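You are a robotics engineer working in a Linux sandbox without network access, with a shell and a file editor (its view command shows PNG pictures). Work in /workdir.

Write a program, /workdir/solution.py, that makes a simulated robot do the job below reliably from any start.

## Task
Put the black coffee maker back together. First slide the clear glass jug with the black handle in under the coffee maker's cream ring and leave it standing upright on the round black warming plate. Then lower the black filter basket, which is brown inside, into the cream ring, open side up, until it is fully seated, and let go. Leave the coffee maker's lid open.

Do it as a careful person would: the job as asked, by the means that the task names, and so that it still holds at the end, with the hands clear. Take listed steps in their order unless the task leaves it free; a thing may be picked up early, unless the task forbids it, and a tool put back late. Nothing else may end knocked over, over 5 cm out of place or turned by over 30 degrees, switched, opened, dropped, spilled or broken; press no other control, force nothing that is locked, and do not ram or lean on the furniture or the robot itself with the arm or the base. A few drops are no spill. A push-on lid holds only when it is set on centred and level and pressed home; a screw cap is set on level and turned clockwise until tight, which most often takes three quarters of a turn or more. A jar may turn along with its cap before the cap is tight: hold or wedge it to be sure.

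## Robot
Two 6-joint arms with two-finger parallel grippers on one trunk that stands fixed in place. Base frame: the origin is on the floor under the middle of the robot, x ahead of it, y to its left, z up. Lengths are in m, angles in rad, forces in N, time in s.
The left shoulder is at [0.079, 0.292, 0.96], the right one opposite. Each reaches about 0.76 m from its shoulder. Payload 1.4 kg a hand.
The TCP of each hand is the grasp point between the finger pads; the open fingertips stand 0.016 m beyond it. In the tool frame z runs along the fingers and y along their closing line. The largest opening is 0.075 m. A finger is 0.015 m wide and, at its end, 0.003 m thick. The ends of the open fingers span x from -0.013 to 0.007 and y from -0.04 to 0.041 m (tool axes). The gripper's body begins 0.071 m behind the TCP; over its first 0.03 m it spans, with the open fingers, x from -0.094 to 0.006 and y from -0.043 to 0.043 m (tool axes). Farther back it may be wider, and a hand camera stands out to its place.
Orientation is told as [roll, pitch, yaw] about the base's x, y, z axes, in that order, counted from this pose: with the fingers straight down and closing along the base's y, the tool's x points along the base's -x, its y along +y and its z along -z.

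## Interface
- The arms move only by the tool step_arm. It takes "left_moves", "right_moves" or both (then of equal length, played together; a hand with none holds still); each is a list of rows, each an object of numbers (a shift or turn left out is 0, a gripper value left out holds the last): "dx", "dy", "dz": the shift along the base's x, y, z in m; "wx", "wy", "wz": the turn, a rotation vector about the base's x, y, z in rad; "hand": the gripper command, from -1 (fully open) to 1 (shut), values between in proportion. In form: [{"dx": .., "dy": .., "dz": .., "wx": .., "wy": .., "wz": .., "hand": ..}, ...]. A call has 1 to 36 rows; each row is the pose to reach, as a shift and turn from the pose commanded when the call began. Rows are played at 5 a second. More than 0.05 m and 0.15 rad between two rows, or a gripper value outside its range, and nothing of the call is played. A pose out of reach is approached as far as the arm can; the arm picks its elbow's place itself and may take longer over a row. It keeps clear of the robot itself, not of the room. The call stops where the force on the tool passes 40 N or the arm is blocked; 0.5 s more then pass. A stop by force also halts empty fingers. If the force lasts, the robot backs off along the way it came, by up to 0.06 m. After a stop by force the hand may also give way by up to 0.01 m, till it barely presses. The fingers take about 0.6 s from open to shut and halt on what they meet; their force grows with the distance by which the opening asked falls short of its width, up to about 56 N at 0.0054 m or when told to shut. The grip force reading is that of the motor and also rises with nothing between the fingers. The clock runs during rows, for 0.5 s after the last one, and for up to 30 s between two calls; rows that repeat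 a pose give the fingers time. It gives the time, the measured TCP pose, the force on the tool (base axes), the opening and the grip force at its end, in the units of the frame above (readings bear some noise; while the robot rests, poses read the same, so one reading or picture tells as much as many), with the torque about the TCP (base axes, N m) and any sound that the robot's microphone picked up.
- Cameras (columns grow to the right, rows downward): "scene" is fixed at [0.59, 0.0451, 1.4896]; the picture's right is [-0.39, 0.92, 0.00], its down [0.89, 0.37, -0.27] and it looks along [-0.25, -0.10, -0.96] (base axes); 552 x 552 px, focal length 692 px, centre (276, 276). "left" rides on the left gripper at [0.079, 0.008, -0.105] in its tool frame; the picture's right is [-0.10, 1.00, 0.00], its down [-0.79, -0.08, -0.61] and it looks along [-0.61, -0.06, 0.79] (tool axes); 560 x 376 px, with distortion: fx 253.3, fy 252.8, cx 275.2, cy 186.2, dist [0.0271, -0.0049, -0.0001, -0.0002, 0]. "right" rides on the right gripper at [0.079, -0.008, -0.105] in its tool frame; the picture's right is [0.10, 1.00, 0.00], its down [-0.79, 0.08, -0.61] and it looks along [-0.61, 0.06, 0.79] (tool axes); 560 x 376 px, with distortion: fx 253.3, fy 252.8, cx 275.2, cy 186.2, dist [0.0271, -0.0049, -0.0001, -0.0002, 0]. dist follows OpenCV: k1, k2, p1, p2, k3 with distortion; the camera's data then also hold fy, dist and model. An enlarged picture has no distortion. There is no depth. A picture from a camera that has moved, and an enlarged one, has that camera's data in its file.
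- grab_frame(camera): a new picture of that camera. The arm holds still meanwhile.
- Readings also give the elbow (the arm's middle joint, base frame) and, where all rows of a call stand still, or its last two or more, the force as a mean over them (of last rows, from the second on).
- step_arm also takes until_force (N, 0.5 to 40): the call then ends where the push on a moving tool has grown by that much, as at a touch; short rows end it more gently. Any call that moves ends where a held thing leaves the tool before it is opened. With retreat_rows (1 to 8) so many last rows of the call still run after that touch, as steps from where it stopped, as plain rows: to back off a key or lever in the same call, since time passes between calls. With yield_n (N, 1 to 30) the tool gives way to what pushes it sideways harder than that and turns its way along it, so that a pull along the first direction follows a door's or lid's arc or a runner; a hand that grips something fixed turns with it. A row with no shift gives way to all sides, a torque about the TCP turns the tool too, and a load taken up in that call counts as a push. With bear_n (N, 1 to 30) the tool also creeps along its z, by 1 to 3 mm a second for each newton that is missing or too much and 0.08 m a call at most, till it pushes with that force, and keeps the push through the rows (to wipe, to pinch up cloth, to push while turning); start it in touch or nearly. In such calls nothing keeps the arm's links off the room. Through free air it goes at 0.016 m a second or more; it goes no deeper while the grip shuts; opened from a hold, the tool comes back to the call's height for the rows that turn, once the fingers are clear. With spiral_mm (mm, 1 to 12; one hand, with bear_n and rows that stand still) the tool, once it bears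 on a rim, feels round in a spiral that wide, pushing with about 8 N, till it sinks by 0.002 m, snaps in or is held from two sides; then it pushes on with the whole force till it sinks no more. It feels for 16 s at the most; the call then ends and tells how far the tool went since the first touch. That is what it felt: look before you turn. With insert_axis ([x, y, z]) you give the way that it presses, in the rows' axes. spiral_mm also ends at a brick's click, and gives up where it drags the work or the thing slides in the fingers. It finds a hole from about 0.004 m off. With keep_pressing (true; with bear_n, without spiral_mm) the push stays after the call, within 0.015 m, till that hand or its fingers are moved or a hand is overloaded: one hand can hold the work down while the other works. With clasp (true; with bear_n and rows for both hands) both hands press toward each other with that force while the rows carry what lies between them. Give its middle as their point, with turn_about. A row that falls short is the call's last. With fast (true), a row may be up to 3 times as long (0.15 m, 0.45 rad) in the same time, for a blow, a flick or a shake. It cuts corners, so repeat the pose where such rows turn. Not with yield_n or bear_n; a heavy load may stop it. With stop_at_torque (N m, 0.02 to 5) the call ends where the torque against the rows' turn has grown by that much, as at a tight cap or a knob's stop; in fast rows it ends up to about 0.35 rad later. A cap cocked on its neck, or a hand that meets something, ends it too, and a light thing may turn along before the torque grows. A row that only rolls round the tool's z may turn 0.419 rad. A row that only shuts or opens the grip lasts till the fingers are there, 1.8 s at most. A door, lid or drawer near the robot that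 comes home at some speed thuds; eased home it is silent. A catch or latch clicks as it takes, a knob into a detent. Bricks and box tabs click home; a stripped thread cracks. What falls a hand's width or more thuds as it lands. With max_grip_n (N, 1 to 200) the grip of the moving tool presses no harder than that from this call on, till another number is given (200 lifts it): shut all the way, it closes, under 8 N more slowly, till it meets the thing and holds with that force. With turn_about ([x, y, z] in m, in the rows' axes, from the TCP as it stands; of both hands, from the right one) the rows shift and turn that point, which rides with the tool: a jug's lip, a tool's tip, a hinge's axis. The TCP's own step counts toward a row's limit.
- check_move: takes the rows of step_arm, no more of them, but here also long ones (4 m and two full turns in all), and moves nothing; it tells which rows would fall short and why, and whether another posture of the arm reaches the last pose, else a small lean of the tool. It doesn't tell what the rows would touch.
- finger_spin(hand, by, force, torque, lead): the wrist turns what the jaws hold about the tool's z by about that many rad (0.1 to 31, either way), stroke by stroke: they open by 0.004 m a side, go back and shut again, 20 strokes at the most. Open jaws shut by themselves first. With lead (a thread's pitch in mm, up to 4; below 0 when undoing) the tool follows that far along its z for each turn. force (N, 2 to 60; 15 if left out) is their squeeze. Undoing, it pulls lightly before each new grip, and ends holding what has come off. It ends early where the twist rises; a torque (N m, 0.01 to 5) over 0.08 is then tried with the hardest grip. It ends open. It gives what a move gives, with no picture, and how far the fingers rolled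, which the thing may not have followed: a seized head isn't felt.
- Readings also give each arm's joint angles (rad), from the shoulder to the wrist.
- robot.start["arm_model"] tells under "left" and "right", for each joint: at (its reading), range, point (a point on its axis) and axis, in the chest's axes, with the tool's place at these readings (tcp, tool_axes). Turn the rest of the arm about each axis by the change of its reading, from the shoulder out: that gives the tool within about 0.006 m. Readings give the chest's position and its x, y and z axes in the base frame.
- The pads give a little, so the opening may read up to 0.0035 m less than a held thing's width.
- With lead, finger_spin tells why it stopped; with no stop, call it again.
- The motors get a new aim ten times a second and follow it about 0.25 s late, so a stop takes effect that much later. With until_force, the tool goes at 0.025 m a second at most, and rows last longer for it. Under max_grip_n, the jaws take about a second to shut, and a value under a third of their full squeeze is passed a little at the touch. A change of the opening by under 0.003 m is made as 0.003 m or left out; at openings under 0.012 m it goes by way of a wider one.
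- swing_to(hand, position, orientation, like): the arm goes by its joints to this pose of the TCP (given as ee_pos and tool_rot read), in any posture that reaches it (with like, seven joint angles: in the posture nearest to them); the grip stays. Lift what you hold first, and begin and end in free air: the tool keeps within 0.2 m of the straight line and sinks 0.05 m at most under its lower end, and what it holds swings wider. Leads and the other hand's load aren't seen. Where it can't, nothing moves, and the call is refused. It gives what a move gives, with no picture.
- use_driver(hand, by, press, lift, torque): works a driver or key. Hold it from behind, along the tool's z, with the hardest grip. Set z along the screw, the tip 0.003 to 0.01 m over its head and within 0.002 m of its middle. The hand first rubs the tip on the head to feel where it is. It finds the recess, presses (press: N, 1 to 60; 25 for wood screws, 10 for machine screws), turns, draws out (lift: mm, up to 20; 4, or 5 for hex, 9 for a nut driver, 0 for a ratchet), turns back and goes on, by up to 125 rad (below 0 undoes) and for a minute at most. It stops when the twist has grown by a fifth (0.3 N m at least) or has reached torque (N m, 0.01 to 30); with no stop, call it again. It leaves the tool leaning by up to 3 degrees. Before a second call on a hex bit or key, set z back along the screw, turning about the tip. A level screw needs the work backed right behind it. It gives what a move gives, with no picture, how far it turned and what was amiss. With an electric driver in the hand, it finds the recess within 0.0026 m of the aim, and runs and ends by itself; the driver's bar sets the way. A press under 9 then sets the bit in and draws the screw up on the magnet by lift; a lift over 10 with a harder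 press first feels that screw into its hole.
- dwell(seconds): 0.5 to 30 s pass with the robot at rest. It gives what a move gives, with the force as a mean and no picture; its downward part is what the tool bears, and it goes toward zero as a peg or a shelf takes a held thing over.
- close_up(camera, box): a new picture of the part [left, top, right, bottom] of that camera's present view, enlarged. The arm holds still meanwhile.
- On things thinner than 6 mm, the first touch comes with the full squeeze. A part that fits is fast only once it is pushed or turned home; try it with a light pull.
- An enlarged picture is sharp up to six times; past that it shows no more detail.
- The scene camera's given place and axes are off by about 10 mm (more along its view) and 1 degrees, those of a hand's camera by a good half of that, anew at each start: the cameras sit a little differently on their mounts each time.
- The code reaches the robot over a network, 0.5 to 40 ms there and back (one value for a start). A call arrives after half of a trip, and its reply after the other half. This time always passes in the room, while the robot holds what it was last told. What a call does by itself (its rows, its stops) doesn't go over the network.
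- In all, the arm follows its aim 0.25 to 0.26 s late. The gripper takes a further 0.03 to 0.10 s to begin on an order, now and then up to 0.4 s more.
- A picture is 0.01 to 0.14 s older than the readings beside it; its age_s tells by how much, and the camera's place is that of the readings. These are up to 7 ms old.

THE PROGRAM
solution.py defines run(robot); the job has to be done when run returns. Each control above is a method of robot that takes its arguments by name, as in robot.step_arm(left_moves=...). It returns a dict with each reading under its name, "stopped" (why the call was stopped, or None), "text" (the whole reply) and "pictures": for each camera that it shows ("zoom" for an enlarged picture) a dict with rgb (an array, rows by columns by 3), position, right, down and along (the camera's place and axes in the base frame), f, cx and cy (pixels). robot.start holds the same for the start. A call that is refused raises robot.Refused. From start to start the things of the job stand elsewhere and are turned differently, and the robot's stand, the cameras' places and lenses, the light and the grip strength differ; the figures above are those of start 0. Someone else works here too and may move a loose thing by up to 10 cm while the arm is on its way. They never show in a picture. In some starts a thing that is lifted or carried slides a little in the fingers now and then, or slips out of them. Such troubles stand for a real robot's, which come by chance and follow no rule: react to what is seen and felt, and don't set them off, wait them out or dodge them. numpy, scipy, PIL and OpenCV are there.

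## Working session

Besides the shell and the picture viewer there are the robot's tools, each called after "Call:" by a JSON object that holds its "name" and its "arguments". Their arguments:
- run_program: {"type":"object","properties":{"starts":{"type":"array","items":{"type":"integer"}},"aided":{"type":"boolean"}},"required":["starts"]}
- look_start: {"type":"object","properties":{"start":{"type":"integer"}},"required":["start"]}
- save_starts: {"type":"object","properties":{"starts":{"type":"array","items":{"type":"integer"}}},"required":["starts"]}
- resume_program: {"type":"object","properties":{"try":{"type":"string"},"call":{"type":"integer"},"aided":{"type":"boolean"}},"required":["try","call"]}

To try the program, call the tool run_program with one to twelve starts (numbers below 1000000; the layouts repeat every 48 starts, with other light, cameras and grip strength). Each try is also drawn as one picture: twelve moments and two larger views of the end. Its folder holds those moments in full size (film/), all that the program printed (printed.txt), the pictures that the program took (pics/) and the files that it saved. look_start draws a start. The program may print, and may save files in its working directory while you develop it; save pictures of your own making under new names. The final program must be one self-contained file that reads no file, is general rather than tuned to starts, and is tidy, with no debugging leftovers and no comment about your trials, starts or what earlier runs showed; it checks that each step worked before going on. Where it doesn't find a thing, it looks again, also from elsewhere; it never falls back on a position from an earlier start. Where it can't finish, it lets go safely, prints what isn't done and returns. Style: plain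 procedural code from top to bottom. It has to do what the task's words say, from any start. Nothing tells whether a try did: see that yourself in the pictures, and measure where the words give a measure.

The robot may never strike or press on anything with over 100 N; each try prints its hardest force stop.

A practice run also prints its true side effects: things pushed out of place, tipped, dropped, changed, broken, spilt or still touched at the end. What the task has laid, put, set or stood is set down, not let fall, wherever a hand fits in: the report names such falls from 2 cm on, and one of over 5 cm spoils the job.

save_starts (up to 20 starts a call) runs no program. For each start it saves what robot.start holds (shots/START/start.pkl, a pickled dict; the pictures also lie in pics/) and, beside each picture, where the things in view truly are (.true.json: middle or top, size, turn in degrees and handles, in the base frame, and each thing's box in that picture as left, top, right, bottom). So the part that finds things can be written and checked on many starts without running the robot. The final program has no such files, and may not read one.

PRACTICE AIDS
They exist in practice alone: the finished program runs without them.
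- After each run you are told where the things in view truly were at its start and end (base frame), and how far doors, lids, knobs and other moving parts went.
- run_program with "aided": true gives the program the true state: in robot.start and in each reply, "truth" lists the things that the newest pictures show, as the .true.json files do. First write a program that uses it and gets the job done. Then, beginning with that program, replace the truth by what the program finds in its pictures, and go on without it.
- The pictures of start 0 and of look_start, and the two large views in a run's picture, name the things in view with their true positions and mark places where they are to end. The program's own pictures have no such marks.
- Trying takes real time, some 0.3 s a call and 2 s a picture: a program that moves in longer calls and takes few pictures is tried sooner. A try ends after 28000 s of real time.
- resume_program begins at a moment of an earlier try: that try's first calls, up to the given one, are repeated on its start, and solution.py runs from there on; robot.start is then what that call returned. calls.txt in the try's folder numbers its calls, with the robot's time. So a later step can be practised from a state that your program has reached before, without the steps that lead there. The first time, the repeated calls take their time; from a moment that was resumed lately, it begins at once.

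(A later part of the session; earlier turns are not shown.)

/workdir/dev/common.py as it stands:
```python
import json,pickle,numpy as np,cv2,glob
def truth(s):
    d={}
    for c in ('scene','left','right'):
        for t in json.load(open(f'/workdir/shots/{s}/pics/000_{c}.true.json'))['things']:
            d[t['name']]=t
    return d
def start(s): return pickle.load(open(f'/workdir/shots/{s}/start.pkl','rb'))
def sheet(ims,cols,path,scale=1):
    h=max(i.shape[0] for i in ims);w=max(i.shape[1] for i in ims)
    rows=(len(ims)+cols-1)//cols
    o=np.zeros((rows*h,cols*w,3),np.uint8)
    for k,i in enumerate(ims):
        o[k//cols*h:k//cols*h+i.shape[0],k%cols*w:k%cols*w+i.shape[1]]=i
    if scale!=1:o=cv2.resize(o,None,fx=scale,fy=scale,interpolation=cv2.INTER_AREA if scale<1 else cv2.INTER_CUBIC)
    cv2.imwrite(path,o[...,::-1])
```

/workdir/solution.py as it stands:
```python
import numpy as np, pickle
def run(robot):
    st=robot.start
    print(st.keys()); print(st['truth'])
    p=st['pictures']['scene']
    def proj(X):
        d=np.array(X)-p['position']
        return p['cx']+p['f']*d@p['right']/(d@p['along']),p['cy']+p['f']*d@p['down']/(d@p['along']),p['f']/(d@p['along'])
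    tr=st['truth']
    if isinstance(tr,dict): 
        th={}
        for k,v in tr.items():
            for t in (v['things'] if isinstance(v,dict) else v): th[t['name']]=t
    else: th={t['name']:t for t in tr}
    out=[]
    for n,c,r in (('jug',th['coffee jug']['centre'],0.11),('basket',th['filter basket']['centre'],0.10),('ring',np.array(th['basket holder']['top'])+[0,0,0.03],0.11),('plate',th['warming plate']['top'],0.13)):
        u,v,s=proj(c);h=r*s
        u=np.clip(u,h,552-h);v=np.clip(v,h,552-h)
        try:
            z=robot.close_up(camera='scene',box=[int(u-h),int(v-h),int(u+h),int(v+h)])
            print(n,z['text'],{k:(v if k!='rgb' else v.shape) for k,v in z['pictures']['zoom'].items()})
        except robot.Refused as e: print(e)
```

```bash
cd /workdir; ls runs/004_start2 runs/004_start2/pics; cd dev; python3 -c "
from common import *
ims=[]
for s in (2,5,9):
    for f in sorted(glob.glob(f'../runs/004_start{s}/pics/*zoom*.png')):
        ims.append(cv2.imread(f)[...,::-1])
ims=[(255*(i/255.)**0.65).astype(np.uint8) for i in ims]
sheet(ims,4,'../view/a.png',0.9)
"
```

```text
runs/004_start2:
calls.txt
film
film.png
pics
printed.txt
solution.py

runs/004_start2/pics:
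000_left.json
000_left.png
000_right.json
000_right.png
000_scene.json
000_scene.png
001_zoom.json
001_zoom.png
002_zoom.json
002_zoom.png
003_zoom.json
003_zoom.png
004_zoom.json
004_zoom.png
```

View /workdir/view/a.png

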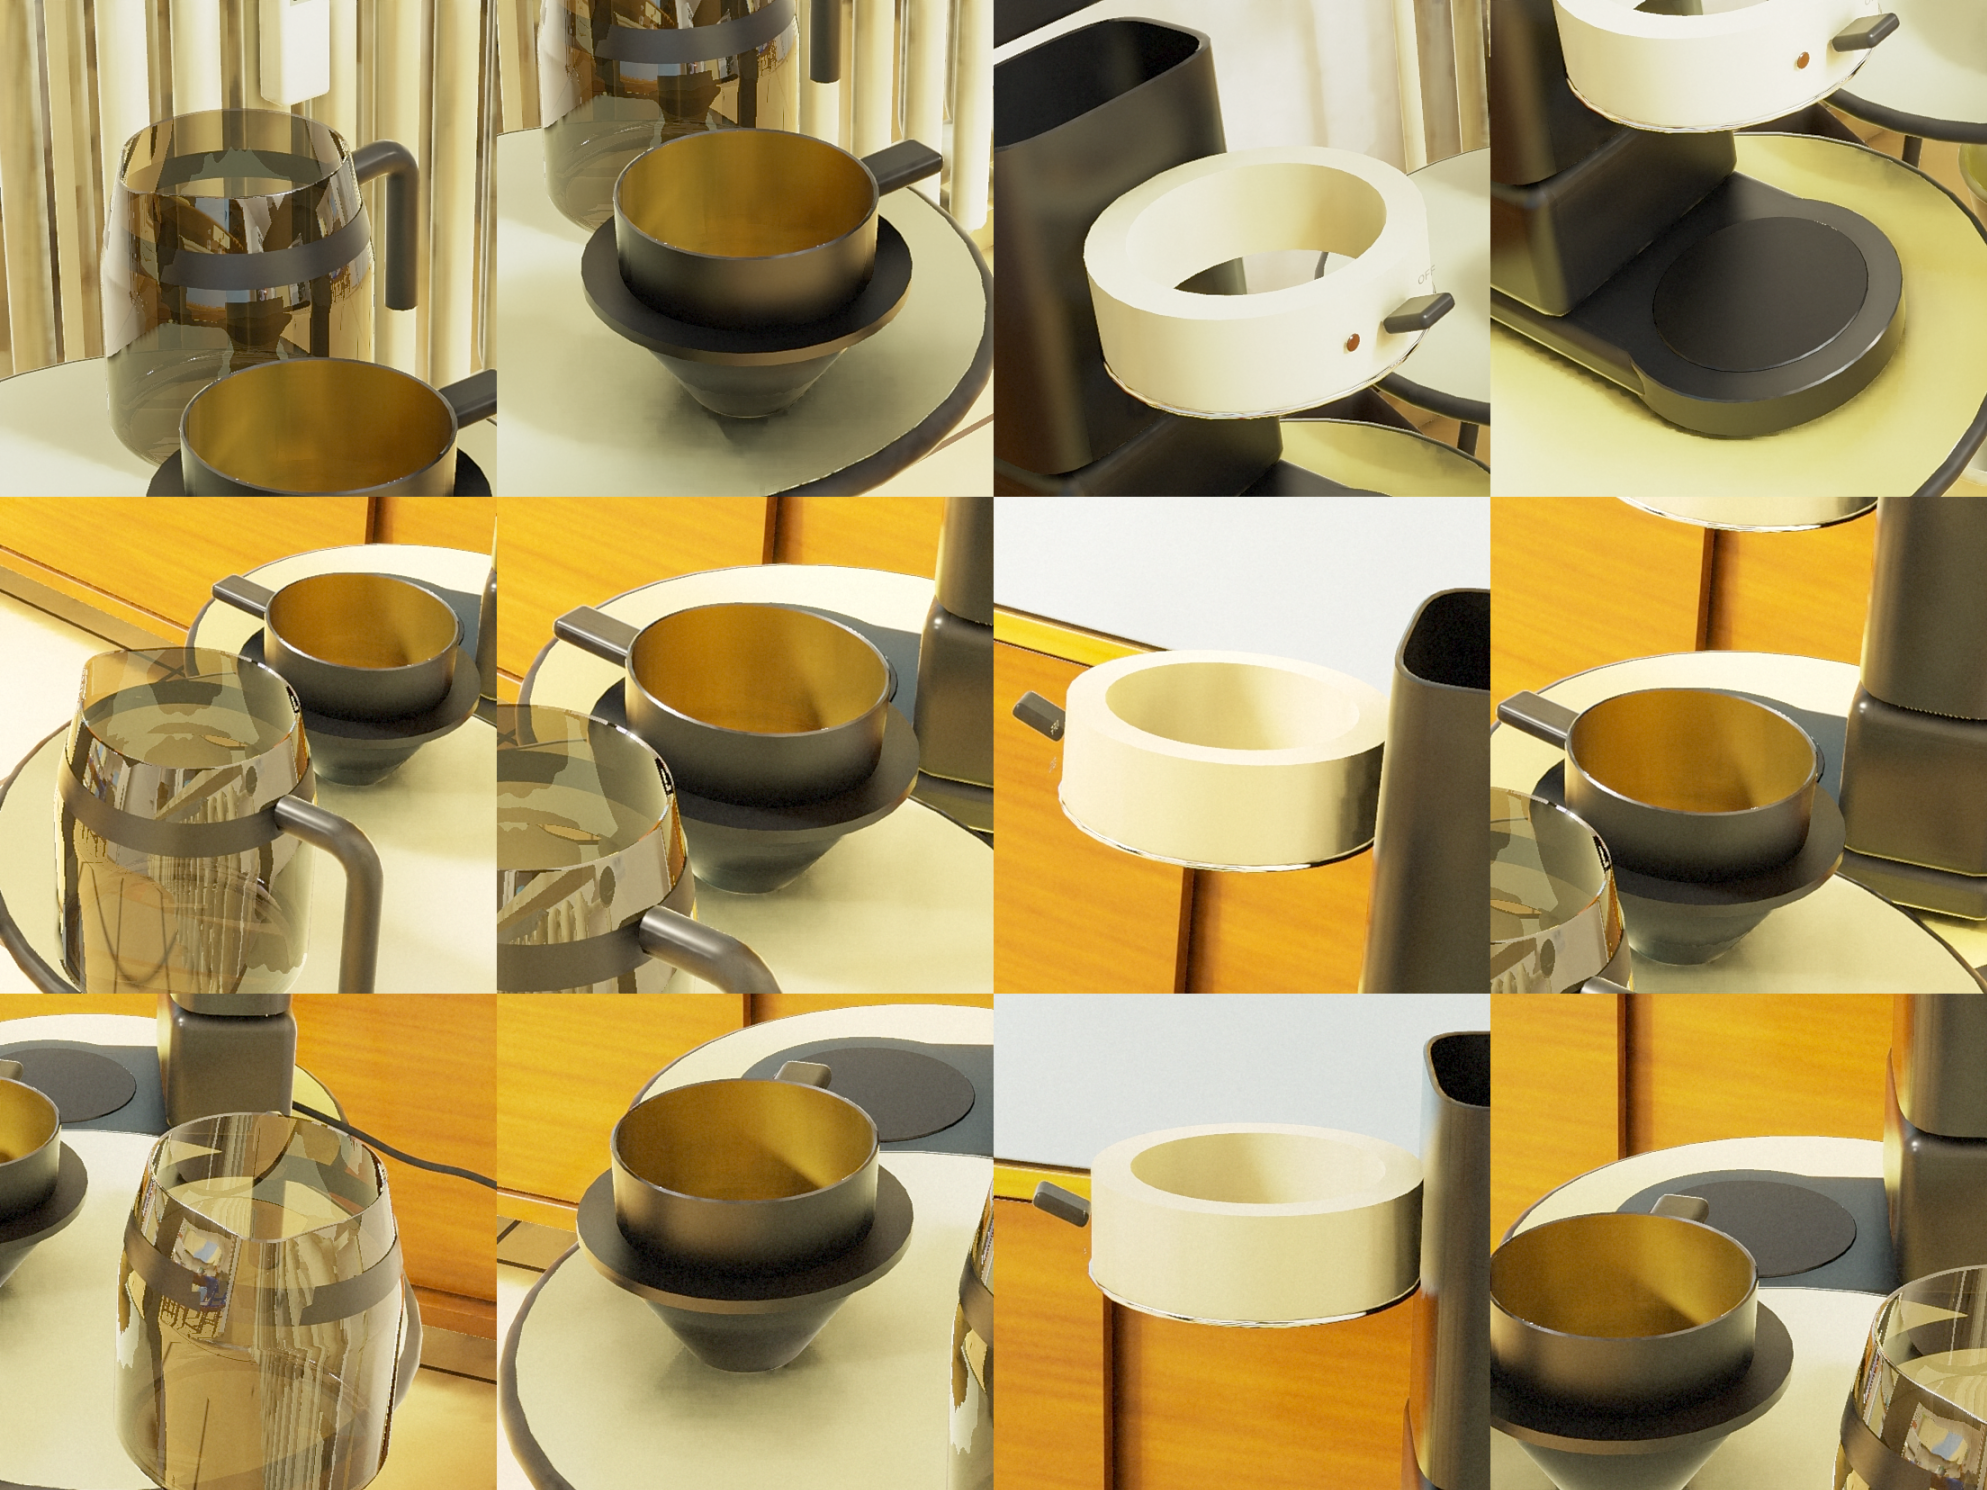

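```bash
cd /workdir/dev; cat > kin.py <<'E'
import numpy as np
from scipy.spatial.transform import Rotation as Rot
R0=np.diag([-1.,1.,-1.])
def rv(v):
    v=np.asarray(v,float);a=np.linalg.norm(v)
    if a<1e-12:return np.eye(3)
    k=v/a;K=np.array([[0,-k[2],k[1]],[k[2],0,-k[0]],[-k[1],k[0],0]])
    return np.eye(3)+np.sin(a)*K+(1-np.cos(a))*K@K
def rpy(r): return Rot.from_euler('xyz',r).as_matrix()@R0
J=[0,1,3,4,5,6]
class Arm:
    def __init__(s,st,h):
        m=st['arm_model'][h];c=np.array(st['chest position'])
        s.at=np.array(m['at'])[J];s.rng=np.array(m['range'])[J];s.pt=np.array(m['point'])[J]+c
        s.ax=np.array(m['axis'])[J];s.ax/=np.linalg.norm(s.ax,axis=1)[:,None]
        s.tcp=np.array(m['tcp'])+c;s.R=np.array(m['tool_axes']).T
    def fk(s,q):
        R=np.eye(3);t=np.zeros(3);P=[];A=[]
        for i in range(6):
            P.append(R@s.pt[i]+t);A.append(R@s.ax[i])
            Ri=rv(s.ax[i]*(q[i]-s.at[i]))
            t=t+R@(s.pt[i]-Ri@s.pt[i]);R=R@Ri
        return R@s.tcp+t,R@s.R,np.array(P),np.array(A)
E
python3 -c "
from common import *
from kin import *
np.set_printoptions(precision=4,suppress=True,linewidth=150)
s0=start(0)
for h in ('left','right'):
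    a=Arm(s0,h)
    p,R,P,A=a.fk(np.array([0,0,np.pi/2,np.pi/2,np.pi/2,0]));print(p,'\n',R,'\n',np.c_[P,A])
    for s in (0,1,2,3,10,11,20,30):
        st=start(s);q=np.array(st[h+'_joint angles'])[J]
        p,R,_,_=a.fk(q);Rr=rpy(st[h+'_tool_rot']);c=st['pictures'][h]
        Rc=np.array([c['right'],c['down'],c['along']]).T
        print(h,s,p-st[h+'_ee_pos'],Rot.from_matrix(R@Rr.T).as_rotvec(),'cam',Rr.T@(c['position']-st[h+'_ee_pos']),Rr.T@Rc[:,2],Rr.T@Rc[:,0],c['f'],c['cx'],c['cy'],c['dist'])
"
```

```text
[0.2808 0.3001 1.0439] 
 [[-1.     -0.      0.0001]
 [-0.      1.      0.    ]
 [-0.0001  0.0001 -1.    ]] 
 [[ 0.0598  0.3001  0.9192  0.      0.     -1.    ]
 [ 0.0798  0.3001  0.9601 -0.      1.      0.    ]
 [ 0.0798  0.3     1.2241 -0.      1.      0.    ]
 [ 0.3248  0.3001  1.2841 -0.      1.     -0.    ]
 [ 0.3643  0.3001  1.2101  1.      0.      0.    ]
 [ 0.3248  0.3002  1.1748 -0.0001 -0.      1.    ]]
left 0 [-0.0003  0.0002  0.0001] [-0.0006  0.0002 -0.001 ] cam [ 0.0793  0.0079 -0.1049] [-0.6087 -0.0599  0.7912] [-0.0985  0.9951 -0.0004] 253.3 275.2 186.2 [ 0.0271 -0.0049 -0.0001 -0.0002  0.    ]
left 1 [-0.0003  0.0002 -0.    ] [0.0005 0.0003 0.    ] cam [ 0.0797  0.0076 -0.1051] [-0.6104 -0.061   0.7898] [-0.0995  0.995  -0.0003] 253.3 275.2 186.2 [ 0.0271 -0.0049 -0.0001 -0.0002  0.    ]
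left 2 [-0.      0.0004  0.0002] [ 0.0005 -0.0011  0.001 ] cam [ 0.0797  0.0073 -0.1046] [-0.6101 -0.0596  0.7901] [-0.0976  0.9952 -0.0004] 253.3 275.2 186.2 [ 0.0271 -0.0049 -0.0001 -0.0002  0.    ]
left 3 [0.0004 0.0002 0.0004] [ 0.0003 -0.002   0.    ] cam [ 0.079   0.0077 -0.1049] [-0.6108 -0.059   0.7897] [-0.0968  0.9953 -0.0005] 253.3 275.2 186.2 [ 0.0271 -0.0049 -0.0001 -0.0002  0.    ]
left 10 [-0.      0.      0.0001] [ 0.0008 -0.0004  0.0011] cam [ 0.0792  0.0078 -0.105 ] [-0.6085 -0.0588  0.7914] [-0.0963  0.9954 -0.0001] 253.3 275.2 186.2 [ 0.0271 -0.0049 -0.0001 -0.0002  0.    ]
left 11 [0.0002 0.0002 0.0003] [ 0.0019 -0.0008  0.001 ] cam [ 0.079   0.0079 -0.105 ] [-0.6084 -0.0599  0.7914] [-0.0966  0.9953  0.0012] 253.3 275.2 186.2 [ 0.0271 -0.0049 -0.0001 -0.0002  0.    ]
left 20 [-0.0004  0.0001  0.0001] [-0.0006  0.0008  0.    ] cam [ 0.0792  0.0075 -0.1051] [-0.6088 -0.0607  0.791 ] [-0.0986  0.9951  0.0005] 253.3 275.2 186.2 [ 0.0271 -0.0049 -0.0001 -0.0002  0.    ]
left 30 [-0.0003  0.0006  0.0003] [-0.0001  0.0018  0.    ] cam [ 0.0789  0.0081 -0.1051] [-0.6076 -0.0605  0.7919] [-0.0973  0.9953  0.0014] 253.3 275.2 186.2 [ 0.0271 -0.0049 -0.0001 -0.0002  0.    ]
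[ 0.2808 -0.2999  1.0439] 
 [[-1.      0.0002  0.0001]
 [ 0.0001  1.      0.0001]
 [-0.0001  0.0001 -1.    ]] 
 [[ 0.0598 -0.2999  0.9192  0.      0.      1.    ]
 [ 0.0798 -0.2998  0.9601  0.0001  1.      0.    ]
 [ 0.0798 -0.2999  1.2241  0.0001  1.     -0.    ]
 [ 0.3248 -0.2999  1.2841  0.0001  1.      0.    ]
 [ 0.3643 -0.2999  1.2102 -1.      0.0001 -0.    ]
 [ 0.3247 -0.2999  1.1748  0.0001  0.0001 -1.    ]]
right 0 [-0.0003  0.0005  0.0001] [-0.      0.0007 -0.0001] cam [ 0.0791 -0.0078 -0.1047] [-0.6075  0.06    0.792 ] [ 0.0974  0.9952 -0.0007] 253.3 275.2 186.2 [ 0.0271 -0.0049 -0.0001 -0.0002  0.    ]
right 1 [-0.0004  0.      0.0002] [ 0.0008  0.0016 -0.0001] cam [ 0.0794 -0.0075 -0.1046] [-0.6101  0.0585  0.7903] [ 0.095   0.9954 -0.0005] 253.3 275.2 186.2 [ 0.0271 -0.0049 -0.0001 -0.0002  0.    ]
right 2 [-0.0004  0.0003  0.0001] [0.0003 0.0011 0.0009] cam [ 0.0797 -0.0079 -0.1046] [-0.6094  0.0611  0.7904] [ 0.0986  0.9951 -0.0009] 253.3 275.2 186.2 [ 0.0271 -0.0049 -0.0001 -0.0002  0.    ]
right 3 [-0.0006  0.0001 -0.0003] [ 0.0001  0.002  -0.0001] cam [ 0.0795 -0.0081 -0.1046] [-0.6101  0.06    0.7901] [ 0.0976  0.9952 -0.0001] 253.3 275.2 186.2 [ 0.0271 -0.0049 -0.0001 -0.0002  0.    ]
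right 10 [-0.0004  0.0003 -0.0003] [ 0.0014  0.0011 -0.0002] cam [ 0.0791 -0.0074 -0.1043] [-0.6083  0.0604  0.7914] [ 0.0982  0.9951 -0.0006] 253.3 275.2 186.2 [ 0.0271 -0.0049 -0.0001 -0.0002  0.    ]
right 11 [-0.0005  0.0005 -0.0003] [ 0.0015  0.0016 -0.0011] cam [ 0.0787 -0.0078 -0.1045] [-0.6085  0.0569  0.7915] [0.0961 0.9954 0.0024] 253.3 275.2 186.2 [ 0.0271 -0.0049 -0.0001 -0.0002  0.    ]
right 20 [-0.0005  0.0003 -0.0001] [ 0.0001  0.0009 -0.0001] cam [ 0.0793 -0.0081 -0.104 ] [-0.608   0.0595  0.7917] [ 0.0967  0.9952 -0.0004] 253.3 275.2 186.2 [ 0.0271 -0.0049 -0.0001 -0.0002  0.    ]
right 30 [0.0002 0.0003 0.0002] [ 0.0002 -0.001  -0.0002] cam [ 0.0786 -0.0076 -0.1044] [-0.6083  0.0591  0.7915] [0.0975 0.9952 0.0006] 253.3 275.2 186.2 [ 0.0271 -0.0049 -0.0001 -0.0002  0.    ]
```

```bash
cd /workdir/dev; python3 -c "
from common import *
ims=[]
for s,c in ((0,'left'),(7,'left'),(3,'right'),(6,'right')):
    p=start(s)['pictures'][c];im=p['rgb'].copy()
    im=(255*(im/255.)**0.6).astype(np.uint8)
    im=cv2.resize(im,None,fx=1.75,fy=1.75,interpolation=cv2.INTER_CUBIC)
    from kin import *
    st=start(s);R=rpy(st[c+'_tool_rot']);t=np.array(st[c+'_ee_pos'])
    for X in ([0,0,0],[-.003,.0375,.016],[-.003,-.0375,.016],[0.006,.0375,-.071],[0.006,-.0375,-.071],[-0.094,.0375,-.071],[-.094,-.0375,-.071]):
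        d=t+R@X-p['position'];u=p['cx']+p['f']*d@p['right']/(d@p['along']);v=p['cy']+p['f']*d@p['down']/(d@p['along'])
        cv2.circle(im,(int(u*1.75),int(v*1.75)),3,(255,0,0),-1)
    ims.append(im)
sheet(ims,2,'../view/a.png',1)
"
```

```text
(no output)
```

View /workdir/view/a.png

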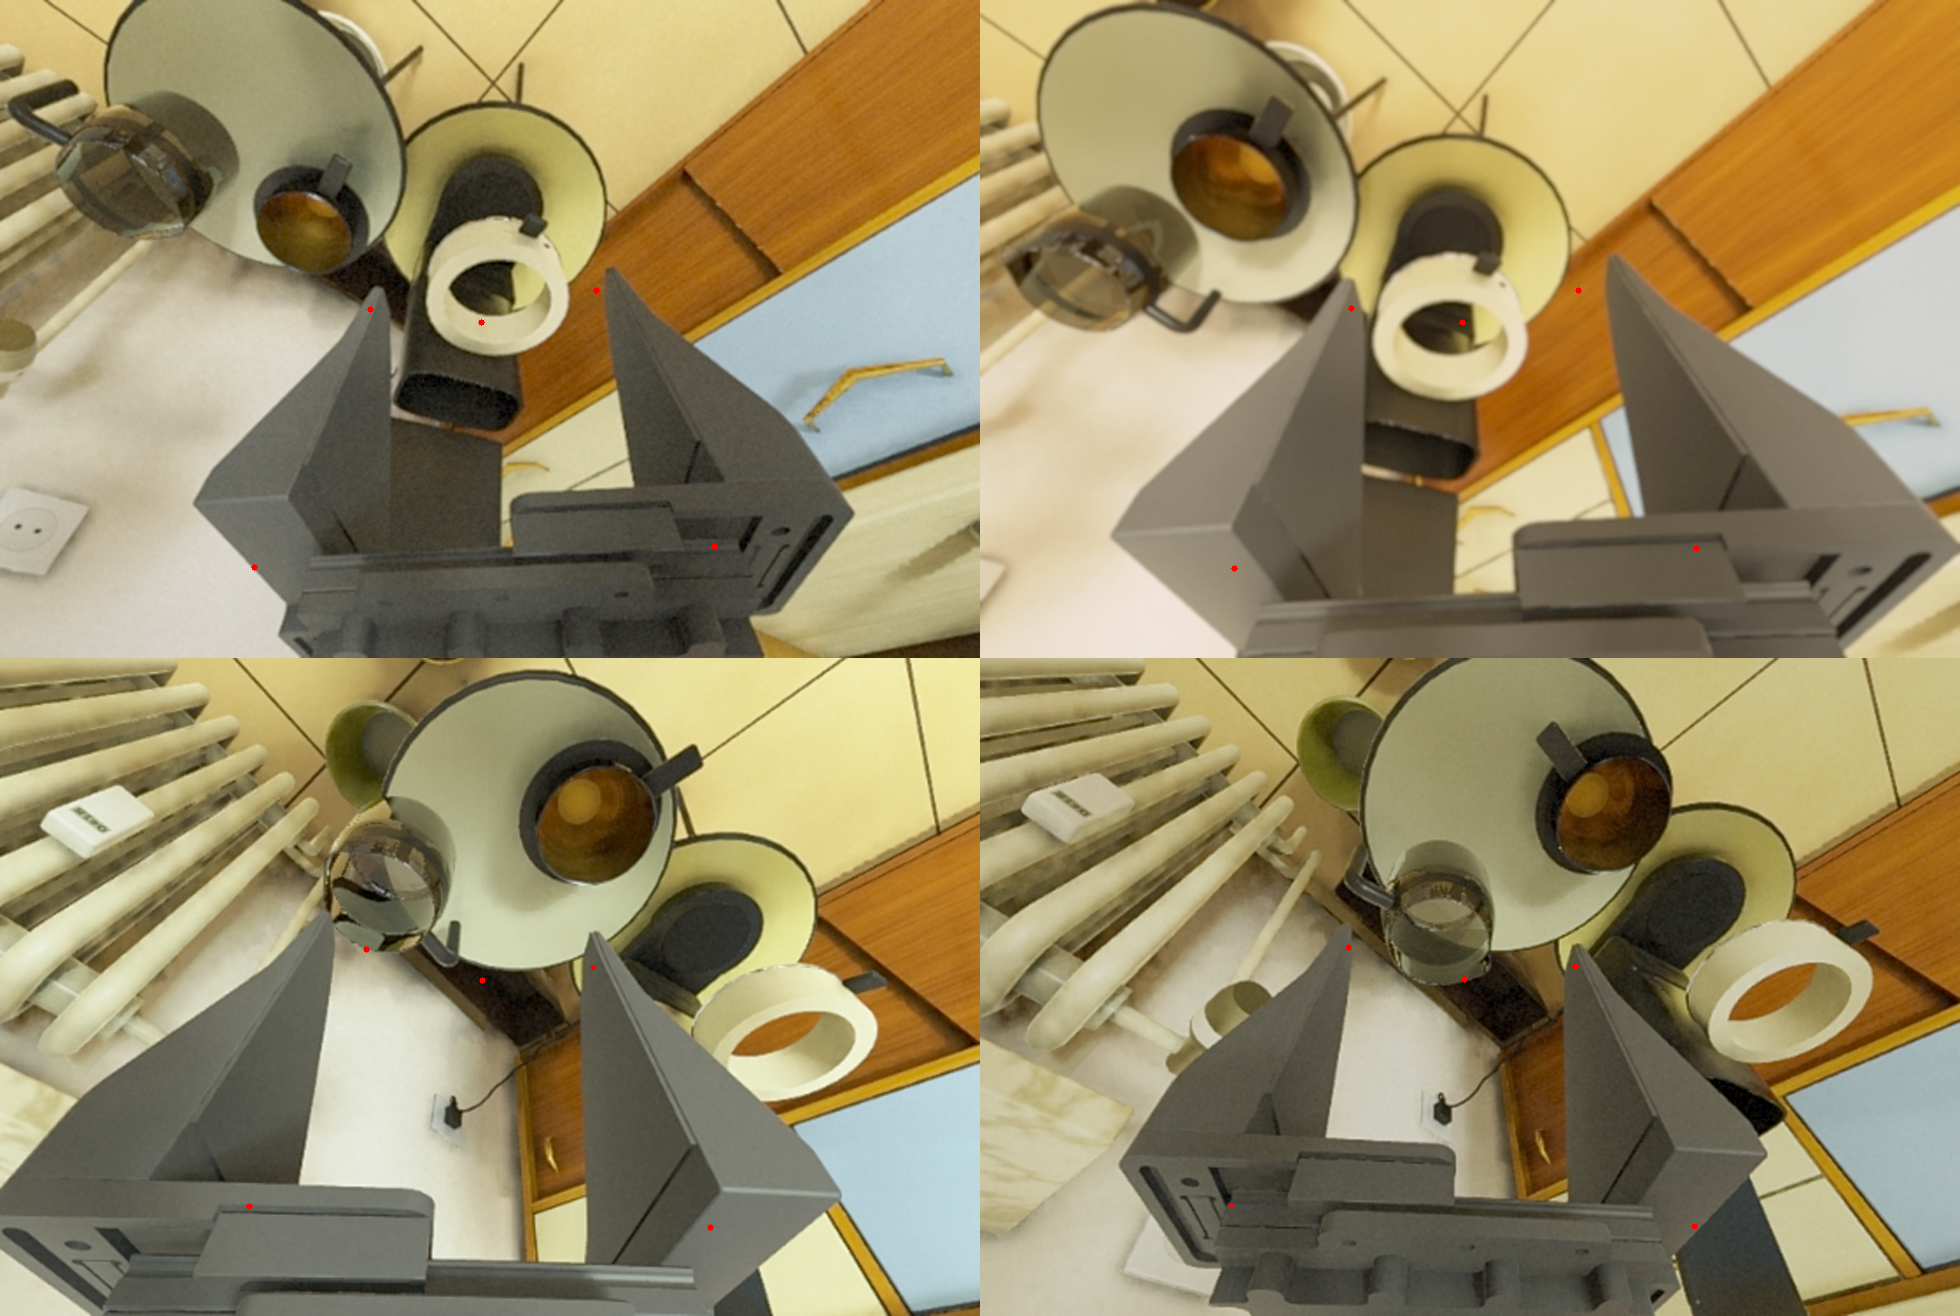

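```bash
cd /workdir/dev; cat >> kin.py <<'E'
def log(R): return Rot.from_matrix(R).as_rotvec()
def ik(a,p,R,q0=None,n=60):
    q=np.array(a.at if q0 is None else q0,float)
    for i in range(n):
        pp,RR,P,A=a.fk(q)
        e=np.r_[p-pp,0.2*log(R@RR.T)]
        if np.linalg.norm(e)<1e-4:break
        Jm=np.r_[np.cross(A,pp-P).T,0.2*A.T]
        dq=Jm.T@np.linalg.solve(Jm@Jm.T+1e-4*np.eye(6),e)
        dq*=min(1,0.4/np.abs(dq).max())
        q=np.clip(q+dq,a.rng[:,0],a.rng[:,1]);q[2]=max(q[2],0.3)
    return q,np.linalg.norm(e)
def aim(az,pitch,roll=0):
    "fingers pointing to azimuth az, pitch below horizontal"
    return rv([0,0,az])@rv([0,pitch-np.pi/2,0])@R0@rv([0,0,roll])
E
python3 -c "
from common import *
from kin import *
np.set_printoptions(precision=2,suppress=True,linewidth=150)
s0=start(0);d=np.radians
A={h:Arm(s0,h) for h in ('left','right')}
for P in ((0.556,0.168),(0.591,0.203),(0.627,0.168),(0.556,0.097),(0.521,0.132)):
  for h,psis in (('left',(115,135,155,175,195)),('right',(195,205,215,225))):
    for pitch in (25,35):
      o=[]
      for psi in psis:
        p=np.r_[np.array(P)+0.097*np.array([np.cos(d(psi)),np.sin(d(psi))]),0.535]
        q,e=ik(A[h],p,aim(d(psi+180),d(pitch)))
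        o.append('%d:%s'%(psi,('el%.2f wp%.2f'%(q[2],q[3])) if e<1e-3 else 'X%.3f       '%e))
      print(P,h,pitch,*o)
for s in range(36):
    t=truth(s);T=np.array(t['warming plate']['top'][:2])+[-0.103,-0.267]
    j=t['coffee jug'];b=t['filter basket']
    u=lambda y:np.array([np.cos(d(y)),np.sin(d(y))])
    print(s,'J',np.round((j['centre'][:2]-0.0235*u(j['yaw'])-T)*100),j['yaw'],'B',np.round((b['centre'][:2]-0.016*u(b['yaw'])-T)*100),b['yaw'],end=' | ' if s%2==0 else '\n')
"
```

```text
(0.556, 0.168) left 25 115:el1.40 wp-0.37 135:el1.77 wp-1.21 155:X0.015        175:X0.016        195:el1.77 wp-1.22
(0.556, 0.168) left 35 115:el1.43 wp-0.23 135:el1.80 wp-0.95 155:el1.94 wp-1.31 175:el1.94 wp-1.31 195:el1.80 wp-0.96
(0.556, 0.168) right 25 195:el0.83 wp-0.58 205:el1.03 wp-0.79 215:el1.13 wp-0.91 225:el1.16 wp-0.93
(0.556, 0.168) right 35 195:el0.78 wp-0.29 205:el1.00 wp-0.51 215:el1.10 wp-0.62 225:el1.12 wp-0.65
(0.591, 0.203) left 25 115:el1.09 wp-0.03 135:el1.61 wp-0.99 155:el1.79 wp-1.43 175:el1.83 wp-1.51 195:el1.72 wp-1.25
(0.591, 0.203) left 35 115:el1.13 wp0.06 135:el1.62 wp-0.74 155:el1.82 wp-1.16 175:el1.86 wp-1.24 195:el1.74 wp-0.98
(0.591, 0.203) right 25 195:X0.058        205:X0.033        215:el0.64 wp-0.59 225:el0.69 wp-0.63
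(0.591, 0.203) right 35 195:X0.113        205:X0.045        215:el0.50 wp-0.26 225:el0.57 wp-0.31
(0.627, 0.168) left 25 115:el0.90 wp-0.08 135:el1.45 wp-0.94 155:el1.65 wp-1.30 175:el1.66 wp-1.33 195:el1.50 wp-1.03
(0.627, 0.168) left 35 115:el0.91 wp0.09 135:el1.46 wp-0.67 155:el1.66 wp-1.03 175:el1.68 wp-1.06 195:el1.51 wp-0.76
(0.627, 0.168) right 25 195:X0.039        205:X0.009        215:el0.62 wp-0.59 225:el0.61 wp-0.58
(0.627, 0.168) right 35 195:X0.097        205:X0.036        215:el0.45 wp-0.25 225:el0.44 wp-0.24
(0.556, 0.097) left 25 115:el1.48 wp-0.70 135:el1.75 wp-1.32 155:el1.84 wp-1.54 175:el1.79 wp-1.41 195:el1.58 wp-0.91
(0.556, 0.097) left 35 115:el1.49 wp-0.47 135:el1.78 wp-1.04 155:el1.88 wp-1.26 175:el1.82 wp-1.14 195:el1.60 wp-0.67
(0.556, 0.097) right 25 195:el1.28 wp-0.92 205:el1.38 wp-1.07 215:el1.43 wp-1.14 225:el1.42 wp-1.13
(0.556, 0.097) right 35 195:el1.27 wp-0.64 205:el1.38 wp-0.79 215:el1.42 wp-0.86 225:el1.41 wp-0.85
(0.521, 0.132) left 25 115:el1.63 wp-0.68 135:el1.89 wp-1.42 155:X0.058        175:X0.024        195:el1.79 wp-1.12
(0.521, 0.132) left 35 115:el1.66 wp-0.51 135:el1.93 wp-1.15 155:el2.03 wp-1.44 175:el2.00 wp-1.34 195:el1.82 wp-0.87
(0.521, 0.132) right 25 195:el1.23 wp-0.84 205:el1.37 wp-1.03 215:el1.43 wp-1.13 225:el1.45 wp-1.16
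(0.521, 0.132) right 35 195:el1.22 wp-0.56 205:el1.36 wp-0.75 215:el1.43 wp-0.85 225:el1.44 wp-0.88
0 J [-2. -9.] -135.0 B [6. 5.] 143.0 | 1 J [-2. -9.] -135.0 B [4. 7.] 140.0
2 J [-1. -8.] -135.0 B [-6.  7.] -138.0 | 3 J [  1. -14.] 42.0 B [-6.  5.] 132.0
4 J [ 7. -7.] 41.0 B [-4.  4.] 47.0 | 5 J [-7. -8.] -47.0 B [4. 6.] 133.0
6 J [ 7. -8.] -119.0 B [-4.  8.] -131.0 | 7 J [ 5. -9.] 41.0 B [-3.  7.] 138.0
8 J [  1. -11.] 45.0 B [1. 9.] -135.0 | 9 J [  1. -14.] 56.0 B [-6.  2.] 52.0
10 J [ 7. -8.] 30.0 B [1. 9.] -135.0 | 11 J [ 6. -6.] -48.0 B [1. 9.] -135.0
12 J [ 8. -6.] 35.0 B [-4.  5.] 133.0 | 13 J [ -2. -13.] 138.0 B [1. 9.] -135.0
14 J [  4. -11.] -142.0 B [1. 9.] -135.0 | 15 J [  5. -10.] -122.0 B [1. 9.] -135.0
16 J [  6. -10.] 51.0 B [0. 9.] -142.0 | 17 J [-7. -8.] -49.0 B [1. 9.] -135.0
18 J [-1. -8.] -135.0 B [4. 6.] 134.0 | 19 J [ 6. -8.] -126.0 B [1. 9.] -135.0
20 J [-8. -4.] -117.0 B [4. 7.] 138.0 | 21 J [ 7. -7.] -134.0 B [0. 7.] 136.0
22 J [-5. -7.] 132.0 B [4. 8.] -46.0 | 23 J [  3. -10.] 47.0 B [1. 9.] -135.0
24 J [10. -5.] 55.0 B [-7.  7.] -43.0 | 25 J [-1. -8.] -135.0 B [-6.  7.] -136.0
26 J [ -5. -10.] 138.0 B [2. 5.] 137.0 | 27 J [-1. -8.] -135.0 B [9. 2.] 139.0
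28 J [  2. -13.] 55.0 B [1. 9.] -135.0 | 29 J [-8. -2.] -169.0 B [5. 6.] 133.0
30 J [ 5. -9.] -129.0 B [1. 9.] -135.0 | 31 J [-2. -9.] -135.0 B [-5.  9.] -133.0
32 J [  5. -11.] -143.0 B [1. 9.] -135.0 | 33 J [ -3. -10.] -55.0 B [9. 2.] 137.0
34 J [ 7. -8.] 37.0 B [1. 9.] -135.0 | 35 J [ 4. -8.] 45.0 B [1. 9.] -135.0
```

```bash
cd /workdir; cat > dev/mot.py <<'E'
import numpy as np, pickle
from scipy.spatial.transform import Rotation as Rot
R0=np.diag([-1.,1.,-1.])
def rv(v): return Rot.from_rotvec(np.array(v,float)).as_matrix()
def log(R): return Rot.from_matrix(R).as_rotvec()
def rpy(r): return Rot.from_euler('xyz',r).as_matrix()@R0
def aim(az,pitch,roll=0):
    az,pitch,roll=np.radians([az,pitch,roll])
    return rv([0,0,az])@rv([0,pitch-np.pi/2,0])@R0@rv([0,0,roll])
S={};LOG=[]
def pose(h): return np.array(S['r'][h+'_ee_pos']),rpy(S['r'][h+'_tool_rot'])
def keep(r):
    S['r']={**S.get('r',{}),**r};return r
def move(robot,h,p,R,grip=None,step=0.04,rstep=0.12,hold=1,**kw):
    p0,Ra=pose(h);d=np.array(p)-p0;w=log(R@Ra.T)
    n=int(max(1,np.ceil(np.linalg.norm(d)/step),np.ceil(np.linalg.norm(w)/rstep)))
    rows=[]
    for k in list(range(1,n+1))+[n]*hold:
        row=dict(zip(('dx','dy','dz','wx','wy','wz'),map(float,np.r_[d,w]*k/n)))
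        if grip is not None: row['hand']=grip
        rows.append(row)
    r=keep(robot.step_arm(**{h+'_moves':rows},**kw))
    p1,R1=pose(h)
    print(h,'move err',np.round(p1-p,4),np.round(np.degrees(log(R1@R.T)),1),'F',r[h+'_wrist_force'],'T',r[h+'_torque'],'w',r[h+'_grip_width'],r[h+'_grip_force'],r['stopped'],list(r.get('pictures',{})))
    return r
def grip(robot,h,g,**kw):
    r=keep(robot.step_arm(**{h+'_moves':[{'hand':g}]*3},**kw));print(h,'grip',r[h+'_grip_width'],r[h+'_grip_force'],r[h+'_wrist_force'],r['stopped']);return r
def shot(robot,c,box=None,tag=''):
    r=robot.close_up(camera=c,box=box) if box else robot.grab_frame(camera=c)
    p=list(r['pictures'].values())[0]
    LOG.append(dict(cam=c,pic=p,read={k:v for k,v in S['r'].items() if k not in('pictures','text')},truth=r.get('truth'),tag=tag,zoom=box))
    return r
def dump(): pickle.dump(LOG,open('log.pkl','wb'))
E
cat dev/mot.py > solution.py; cat >> solution.py <<'E'
def run(robot):
    keep(robot.start)
    th={t['name']:t for t in robot.start['truth']}
    o=np.array(th['warming plate']['top'])-[0.556,0.168,0.449]
    shot(robot,'left');r=shot(robot,'right');print(r['text'],r.keys())
    V={'right':[((0.40,-0.12,0.80),0,100,0),((0.42,-0.10,0.74),40,90,0),((0.45,-0.08,0.74),-50,85,0),((0.42,-0.05,0.74),70,70,0),((0.36,-0.08,0.72),35,55,0),((0.33,-0.12,0.66),30,40,0),((0.33,-0.27,0.66),40,45,0),((0.33,-0.27,0.60),40,30,0),((0.33,-0.27,0.75),20,70,0),((0.36,-0.25,0.85),0,90,0)],
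       'left':[((0.45,0.18,0.80),-15,100,0),((0.50,0.20,0.75),-25,90,0),((0.44,0.30,0.72),-60,70,0),((0.42,0.10,0.74),-60,80,0),((0.40,0.10,0.72),20,60,0),((0.38,0.12,0.60),15,40,0),((0.40,0.26,0.60),-30,45,0),((0.46,0.33,0.58),-60,35,0),((0.40,0.28,0.7),-30,70,0),((0.36,0.25,0.85),0,90,0)]}
    for h in V:
        for p,az,pi,ro in V[h]:
            r=move(robot,h,np.array(p)+o,aim(az,pi,ro))
            shot(robot,h)
            shot(robot,h,[140,0,420,188])
    print(r['text'])
    dump()
E
```

```text
(no output)
```

Call:
{"name": "run_program", "arguments": {"starts": [0], "aided": true}}

```text
start 0: the program ran to its end; ended at 38 s after 62 calls; force stops 0; side effects: none; picture: runs/005_start0/film.png
truly, at the start (base frame, m): coffee jug middle [0.421, -0.201, 0.547], turned -135.0 degrees; warming plate top [0.556, 0.168, 0.449], turned -115.0 degrees; filter basket middle [0.5, -0.035, 0.526], turned 143.0 degrees; basket holder top [0.556, 0.168, 0.603], turned -115.0 degrees; coffee maker switch middle [0.478, 0.204, 0.639], turned to 0.0 degrees (shut 0.0, open 50.0); radiator valve middle [0.584, -0.357, 0.668], turned to 0.0 degrees (shut 0.0, open 250.0); coffee maker lid middle [0.713, 0.094, 0.819], turned to 100.0 degrees (shut 0.0, open 100.0); high side table middle [0.453, -0.099, 0.239], turned -135.0 degrees
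truly, at the end (base frame, m): coffee jug middle [0.421, -0.201, 0.547], turned -135.0 degrees; warming plate top [0.556, 0.168, 0.449], turned -115.0 degrees; filter basket middle [0.5, -0.035, 0.526], turned 143.0 degrees; basket holder top [0.556, 0.168, 0.603], turned -115.0 degrees; coffee maker switch middle [0.478, 0.204, 0.639], turned to 0.0 degrees (shut 0.0, open 50.0); radiator valve middle [0.584, -0.357, 0.668], turned to 0.0 degrees (shut 0.0, open 250.0); coffee maker lid middle [0.713, 0.094, 0.819], turned to 100.0 degrees (shut 0.0, open 100.0)
truly, parts that move: coffee maker switch turns from 0 (shut) to 50 (open) degrees: 0 at the start, 0 to 0 on the way, 0 at the end; radiator valve turns from 0 (shut) to 250 (open) degrees: 0 at the start, 0 to 0 on the way, 0 at the end; coffee maker lid turns from 0 (shut) to 100 (open) degrees: 100 at the start, 100 to 100 on the way, 100 at the end
7] [-1.3  1.1  1.1] F [1.3, 1.1, 3.4] T [-0.06, 0.12, 0.11] w 0.075 0.1 None []
right move err [0.0081 0.1547 0.0157] [ 1.7 -3.3 -9.5] F [1.1, 1.4, 2.9] T [-0.03, 0.05, -0.03] w 0.075 0.1 None []
right move err [0.0081 0.1547 0.0757] [-7.   8.9 -9.5] F [0.7, 0.9, 2.6] T [-0.03, 0.04, -0.04] w 0.075 0.0 None []
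right move err [-0.0049 -0.0025 -0.0031] [-0.2  1.   0.1] F [-0.3, 1.0, -2.8] T [-0.03, -0.06, -0.05] w 0.075 0.0 None []
right move err [0.0016 0.     0.0038] [ 0.6 -0.8  0.3] F [-0.9, -0.5, -0.3] T [0.03, 0.01, 0.04] w 0.075 0.1 None []
left move err [ 0.0004 -0.0032  0.0026] [ 0.1 -0.3  0.1] F [-5.4, 1.4, 0.3] T [0.02, -0.02, 0.02] w 0.075 0.1 None []
left move err [-0.0002  0.0011  0.0016] [-0.   0.2  0.1] F [-11.3, 2.3, 3.0] T [0.0, -0.07, 0.07] w 0.075 0.1 None []
left move err [-0.0027  0.0013 -0.0082] [ 0.4  0.9 -0.1] F [3.3, 0.0, -2.4] T [0.03, 0.02, 0.02] w 0.075 0.0 None []
left move err [0.0023 0.0008 0.0061] [-0.7 -1.3 -0.6] F [-4.5, 2.2, 1.6] T [-0.03, -0.07, -0.01] w 0.075 0.0 None []
left move err [ 0.0027 -0.001  -0.0012] [-0.6  0.4 -0.1] F [0.9, -0.4, -0.2] T [-0.02, -0.02, -0.03] w 0.075 0.3 None []
left move err [-0.0014  0.0004  0.0013] [-0.6  0.5  0.3] F [-0.2, -0.1, -0.5] T [-0.03, 0.11, 0.02] w 0.075 0.0 None []
left move err [-0.0047  0.0006 -0.0054] [ 0.2 -0.4  0.3] F [-1.5, -0.9, -2.7] T [0.02, -0.09, 0.05] w 0.075 0.1 None []
left move err [0.0059 0.0004 0.0058] [ 0.2 -0.3 -0.2] F [-1.2, -0.8, 2.0] T [0.07, 0.0, 0.02] w 0.075 0.2 None []
left move err [-0.0049  0.     -0.0058] [-0.7  0.1 -0.2] F [-0.4, 0.1, -2.1] T [-0.05, -0.03, -0.02] w 0.075 0.0 None []
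left move err [-0.0001  0.0012 -0.0022] [0.3 0.8 0.2] F [-0.4, 0.5, -2.6] T [0.0, -0.04, 0.0] w 0.075 0.1 None []
t: 38.2
left_ee_pos: [0.3599, 0.2512, 0.8478]
left_tool_rot: [0.005, 0.014, 0.004]
left_wrist_force: [-0.4, 0.5, -2.6]
left_torque: [0.0, -0.04, 0.0]
left_grip_width: 0.075
left_grip_force: 0.1
left_joint angles: [0.141, 0.414, 0.0, 1.869, 0.874, 1.574, 0.145]
left_elbow: [0.1851, 0.2819, 1.202]
right_ee_pos: [0.3621, -0.2498, 0.8538]
right_tool_rot: [0.011, -0.014, 0.007]
right_wrist_force: [-1.9, -0.6, -0.2]
right_torque: [0.03, -0.03, 0.05]
right_grip_width: 0.075
right_grip_force: 0.0
right_joint angles: [0.141, 0.386, 0.0, 1.878, 0.864, 1.564, 0.134]
right_elbow: [0.1782, -0.283, 1.2049]
left joints allow a turn about the tool's z of: [2.269, -1.92]
chest position: [-0.0002, 0.0001, 0.9601]
chest axes: [[1.0, 0.0, 0.0], [0.0, 1.0, 0.0], [0.0, 0.0, 1.0]]
```

```bash
cd /workdir; ls runs/005_start0; head -22 runs/005_start0/printed.txt | cut -c1-220; head -40 runs/005_start0/calls.txt | cut -c1-200; cd dev; python3 -c "
from common import *
L=pickle.load(open('../runs/005_start0/log.pkl','rb'))
ims=[l['pic']['rgb'] for l in L[2:] if not l['zoom']]
ims=[(255*(i/255.)**0.8).astype(np.uint8) for i in ims]
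sheet(ims,4,'../view/a.png',0.85)
print([l['pic']['rgb'].shape for l in L[:5]],L[3]['pic'].keys())
"
```

```text
calls.txt
film
film.png
log.pkl
pics
printed.txt
solution.py
taken dict_keys(['stopped', 'text', 'taken', 'truth', 'pictures'])
right move err [0.0001 0.0015 0.0032] [-0.  -0.3 -0.1] F [-2.3, -0.3, 0.1] T [-0.06, 0.02, -0.01] w 0.075 0.1 None []
right move err [0.0026 0.0011 0.003 ] [ 0.5 -0.2 -0.3] F [-1.1, -0.3, 1.4] T [0.05, 0.07, -0.04] w 0.075 0.1 None []
right move err [-0.0069 -0.0019 -0.0119] [0.3 1.7 0.8] F [4.6, 2.5, -1.9] T [0.01, 0.08, 0.03] w 0.075 0.0 None []
right move err [ 0.0032 -0.005  -0.0003] [ 0.1  1.3 -1. ] F [3.8, 2.1, -2.4] T [-0.08, 0.0, -0.05] w 0.075 0.1 None []
right move err [-0.0016  0.0031  0.0018] [-0.3 -0.   1. ] F [2.7, 1.5, -2.7] T [-0.02, 0.02, 0.05] w 0.075 0.0 None []
right move err [0.0071 0.0113 0.0167] [-1.3  1.1  1.1] F [1.3, 1.1, 3.4] T [-0.06, 0.12, 0.11] w 0.075 0.1 None []
right move err [0.0081 0.1547 0.0157] [ 1.7 -3.3 -9.5] F [1.1, 1.4, 2.9] T [-0.03, 0.05, -0.03] w 0.075 0.1 None []
right move err [0.0081 0.1547 0.0757] [-7.   8.9 -9.5] F [0.7, 0.9, 2.6] T [-0.03, 0.04, -0.04] w 0.075 0.0 None []
right move err [-0.0049 -0.0025 -0.0031] [-0.2  1.   0.1] F [-0.3, 1.0, -2.8] T [-0.03, -0.06, -0.05] w 0.075 0.0 None []
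right move err [0.0016 0.     0.0038] [ 0.6 -0.8  0.3] F [-0.9, -0.5, -0.3] T [0.03, 0.01, 0.04] w 0.075 0.1 None []
left move err [ 0.0004 -0.0032  0.0026] [ 0.1 -0.3  0.1] F [-5.4, 1.4, 0.3] T [0.02, -0.02, 0.02] w 0.075 0.1 None []
left move err [-0.0002  0.0011  0.0016] [-0.   0.2  0.1] F [-11.3, 2.3, 3.0] T [0.0, -0.07, 0.07] w 0.075 0.1 None []
left move err [-0.0027  0.0013 -0.0082] [ 0.4  0.9 -0.1] F [3.3, 0.0, -2.4] T [0.03, 0.02, 0.02] w 0.075 0.0 None []
left move err [0.0023 0.0008 0.0061] [-0.7 -1.3 -0.6] F [-4.5, 2.2, 1.6] T [-0.03, -0.07, -0.01] w 0.075 0.0 None []
left move err [ 0.0027 -0.001  -0.0012] [-0.6  0.4 -0.1] F [0.9, -0.4, -0.2] T [-0.02, -0.02, -0.03] w 0.075 0.3 None []
left move err [-0.0014  0.0004  0.0013] [-0.6  0.5  0.3] F [-0.2, -0.1, -0.5] T [-0.03, 0.11, 0.02] w 0.075 0.0 None []
left move err [-0.0047  0.0006 -0.0054] [ 0.2 -0.4  0.3] F [-1.5, -0.9, -2.7] T [0.02, -0.09, 0.05] w 0.075 0.1 None []
left move err [0.0059 0.0004 0.0058] [ 0.2 -0.3 -0.2] F [-1.2, -0.8, 2.0] T [0.07, 0.0, 0.02] w 0.075 0.2 None []
left move err [-0.0049  0.     -0.0058] [-0.7  0.1 -0.2] F [-0.4, 0.1, -2.1] T [-0.05, -0.03, -0.02] w 0.075 0.0 None []
left move err [-0.0001  0.0012 -0.0022] [0.3 0.8 0.2] F [-0.4, 0.5, -2.6] T [0.0, -0.04, 0.0] w 0.075 0.1 None []
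t: 38.2
1 0.0 s grab_frame
2 0.0 s grab_frame
3 1.1 s step_arm
4 1.2 s grab_frame
5 1.2 s close_up
6 3.1 s step_arm
7 3.1 s grab_frame
8 3.1 s close_up
9 6.6 s step_arm
10 6.6 s grab_frame
11 6.6 s close_up
12 10.9 s step_arm
13 10.9 s grab_frame
14 10.9 s close_up
15 12.8 s step_arm
16 12.8 s grab_frame
17 12.9 s close_up
18 14.0 s step_arm
19 14.0 s grab_frame
20 14.0 s close_up
21 14.7 s step_arm
22 14.7 s grab_frame
23 14.7 s close_up
24 15.4 s step_arm
25 15.4 s grab_frame
26 15.4 s close_up
27 17.1 s step_arm
28 17.1 s grab_frame
29 17.2 s close_up
30 18.9 s step_arm
31 18.9 s grab_frame
32 18.9 s close_up
33 20.4 s step_arm
34 20.4 s grab_frame
35 20.4 s close_up
36 21.7 s step_arm
37 21.7 s grab_frame
38 21.8 s close_up
39 23.7 s step_arm
40 23.7 s grab_frame
[(376, 560, 3), (376, 560, 3), (376, 560, 3), (375, 560, 3), (376, 560, 3)] dict_keys(['position', 'right', 'down', 'along', 'f', 'cx', 'cy', 'age_s', 'rgb'])
```

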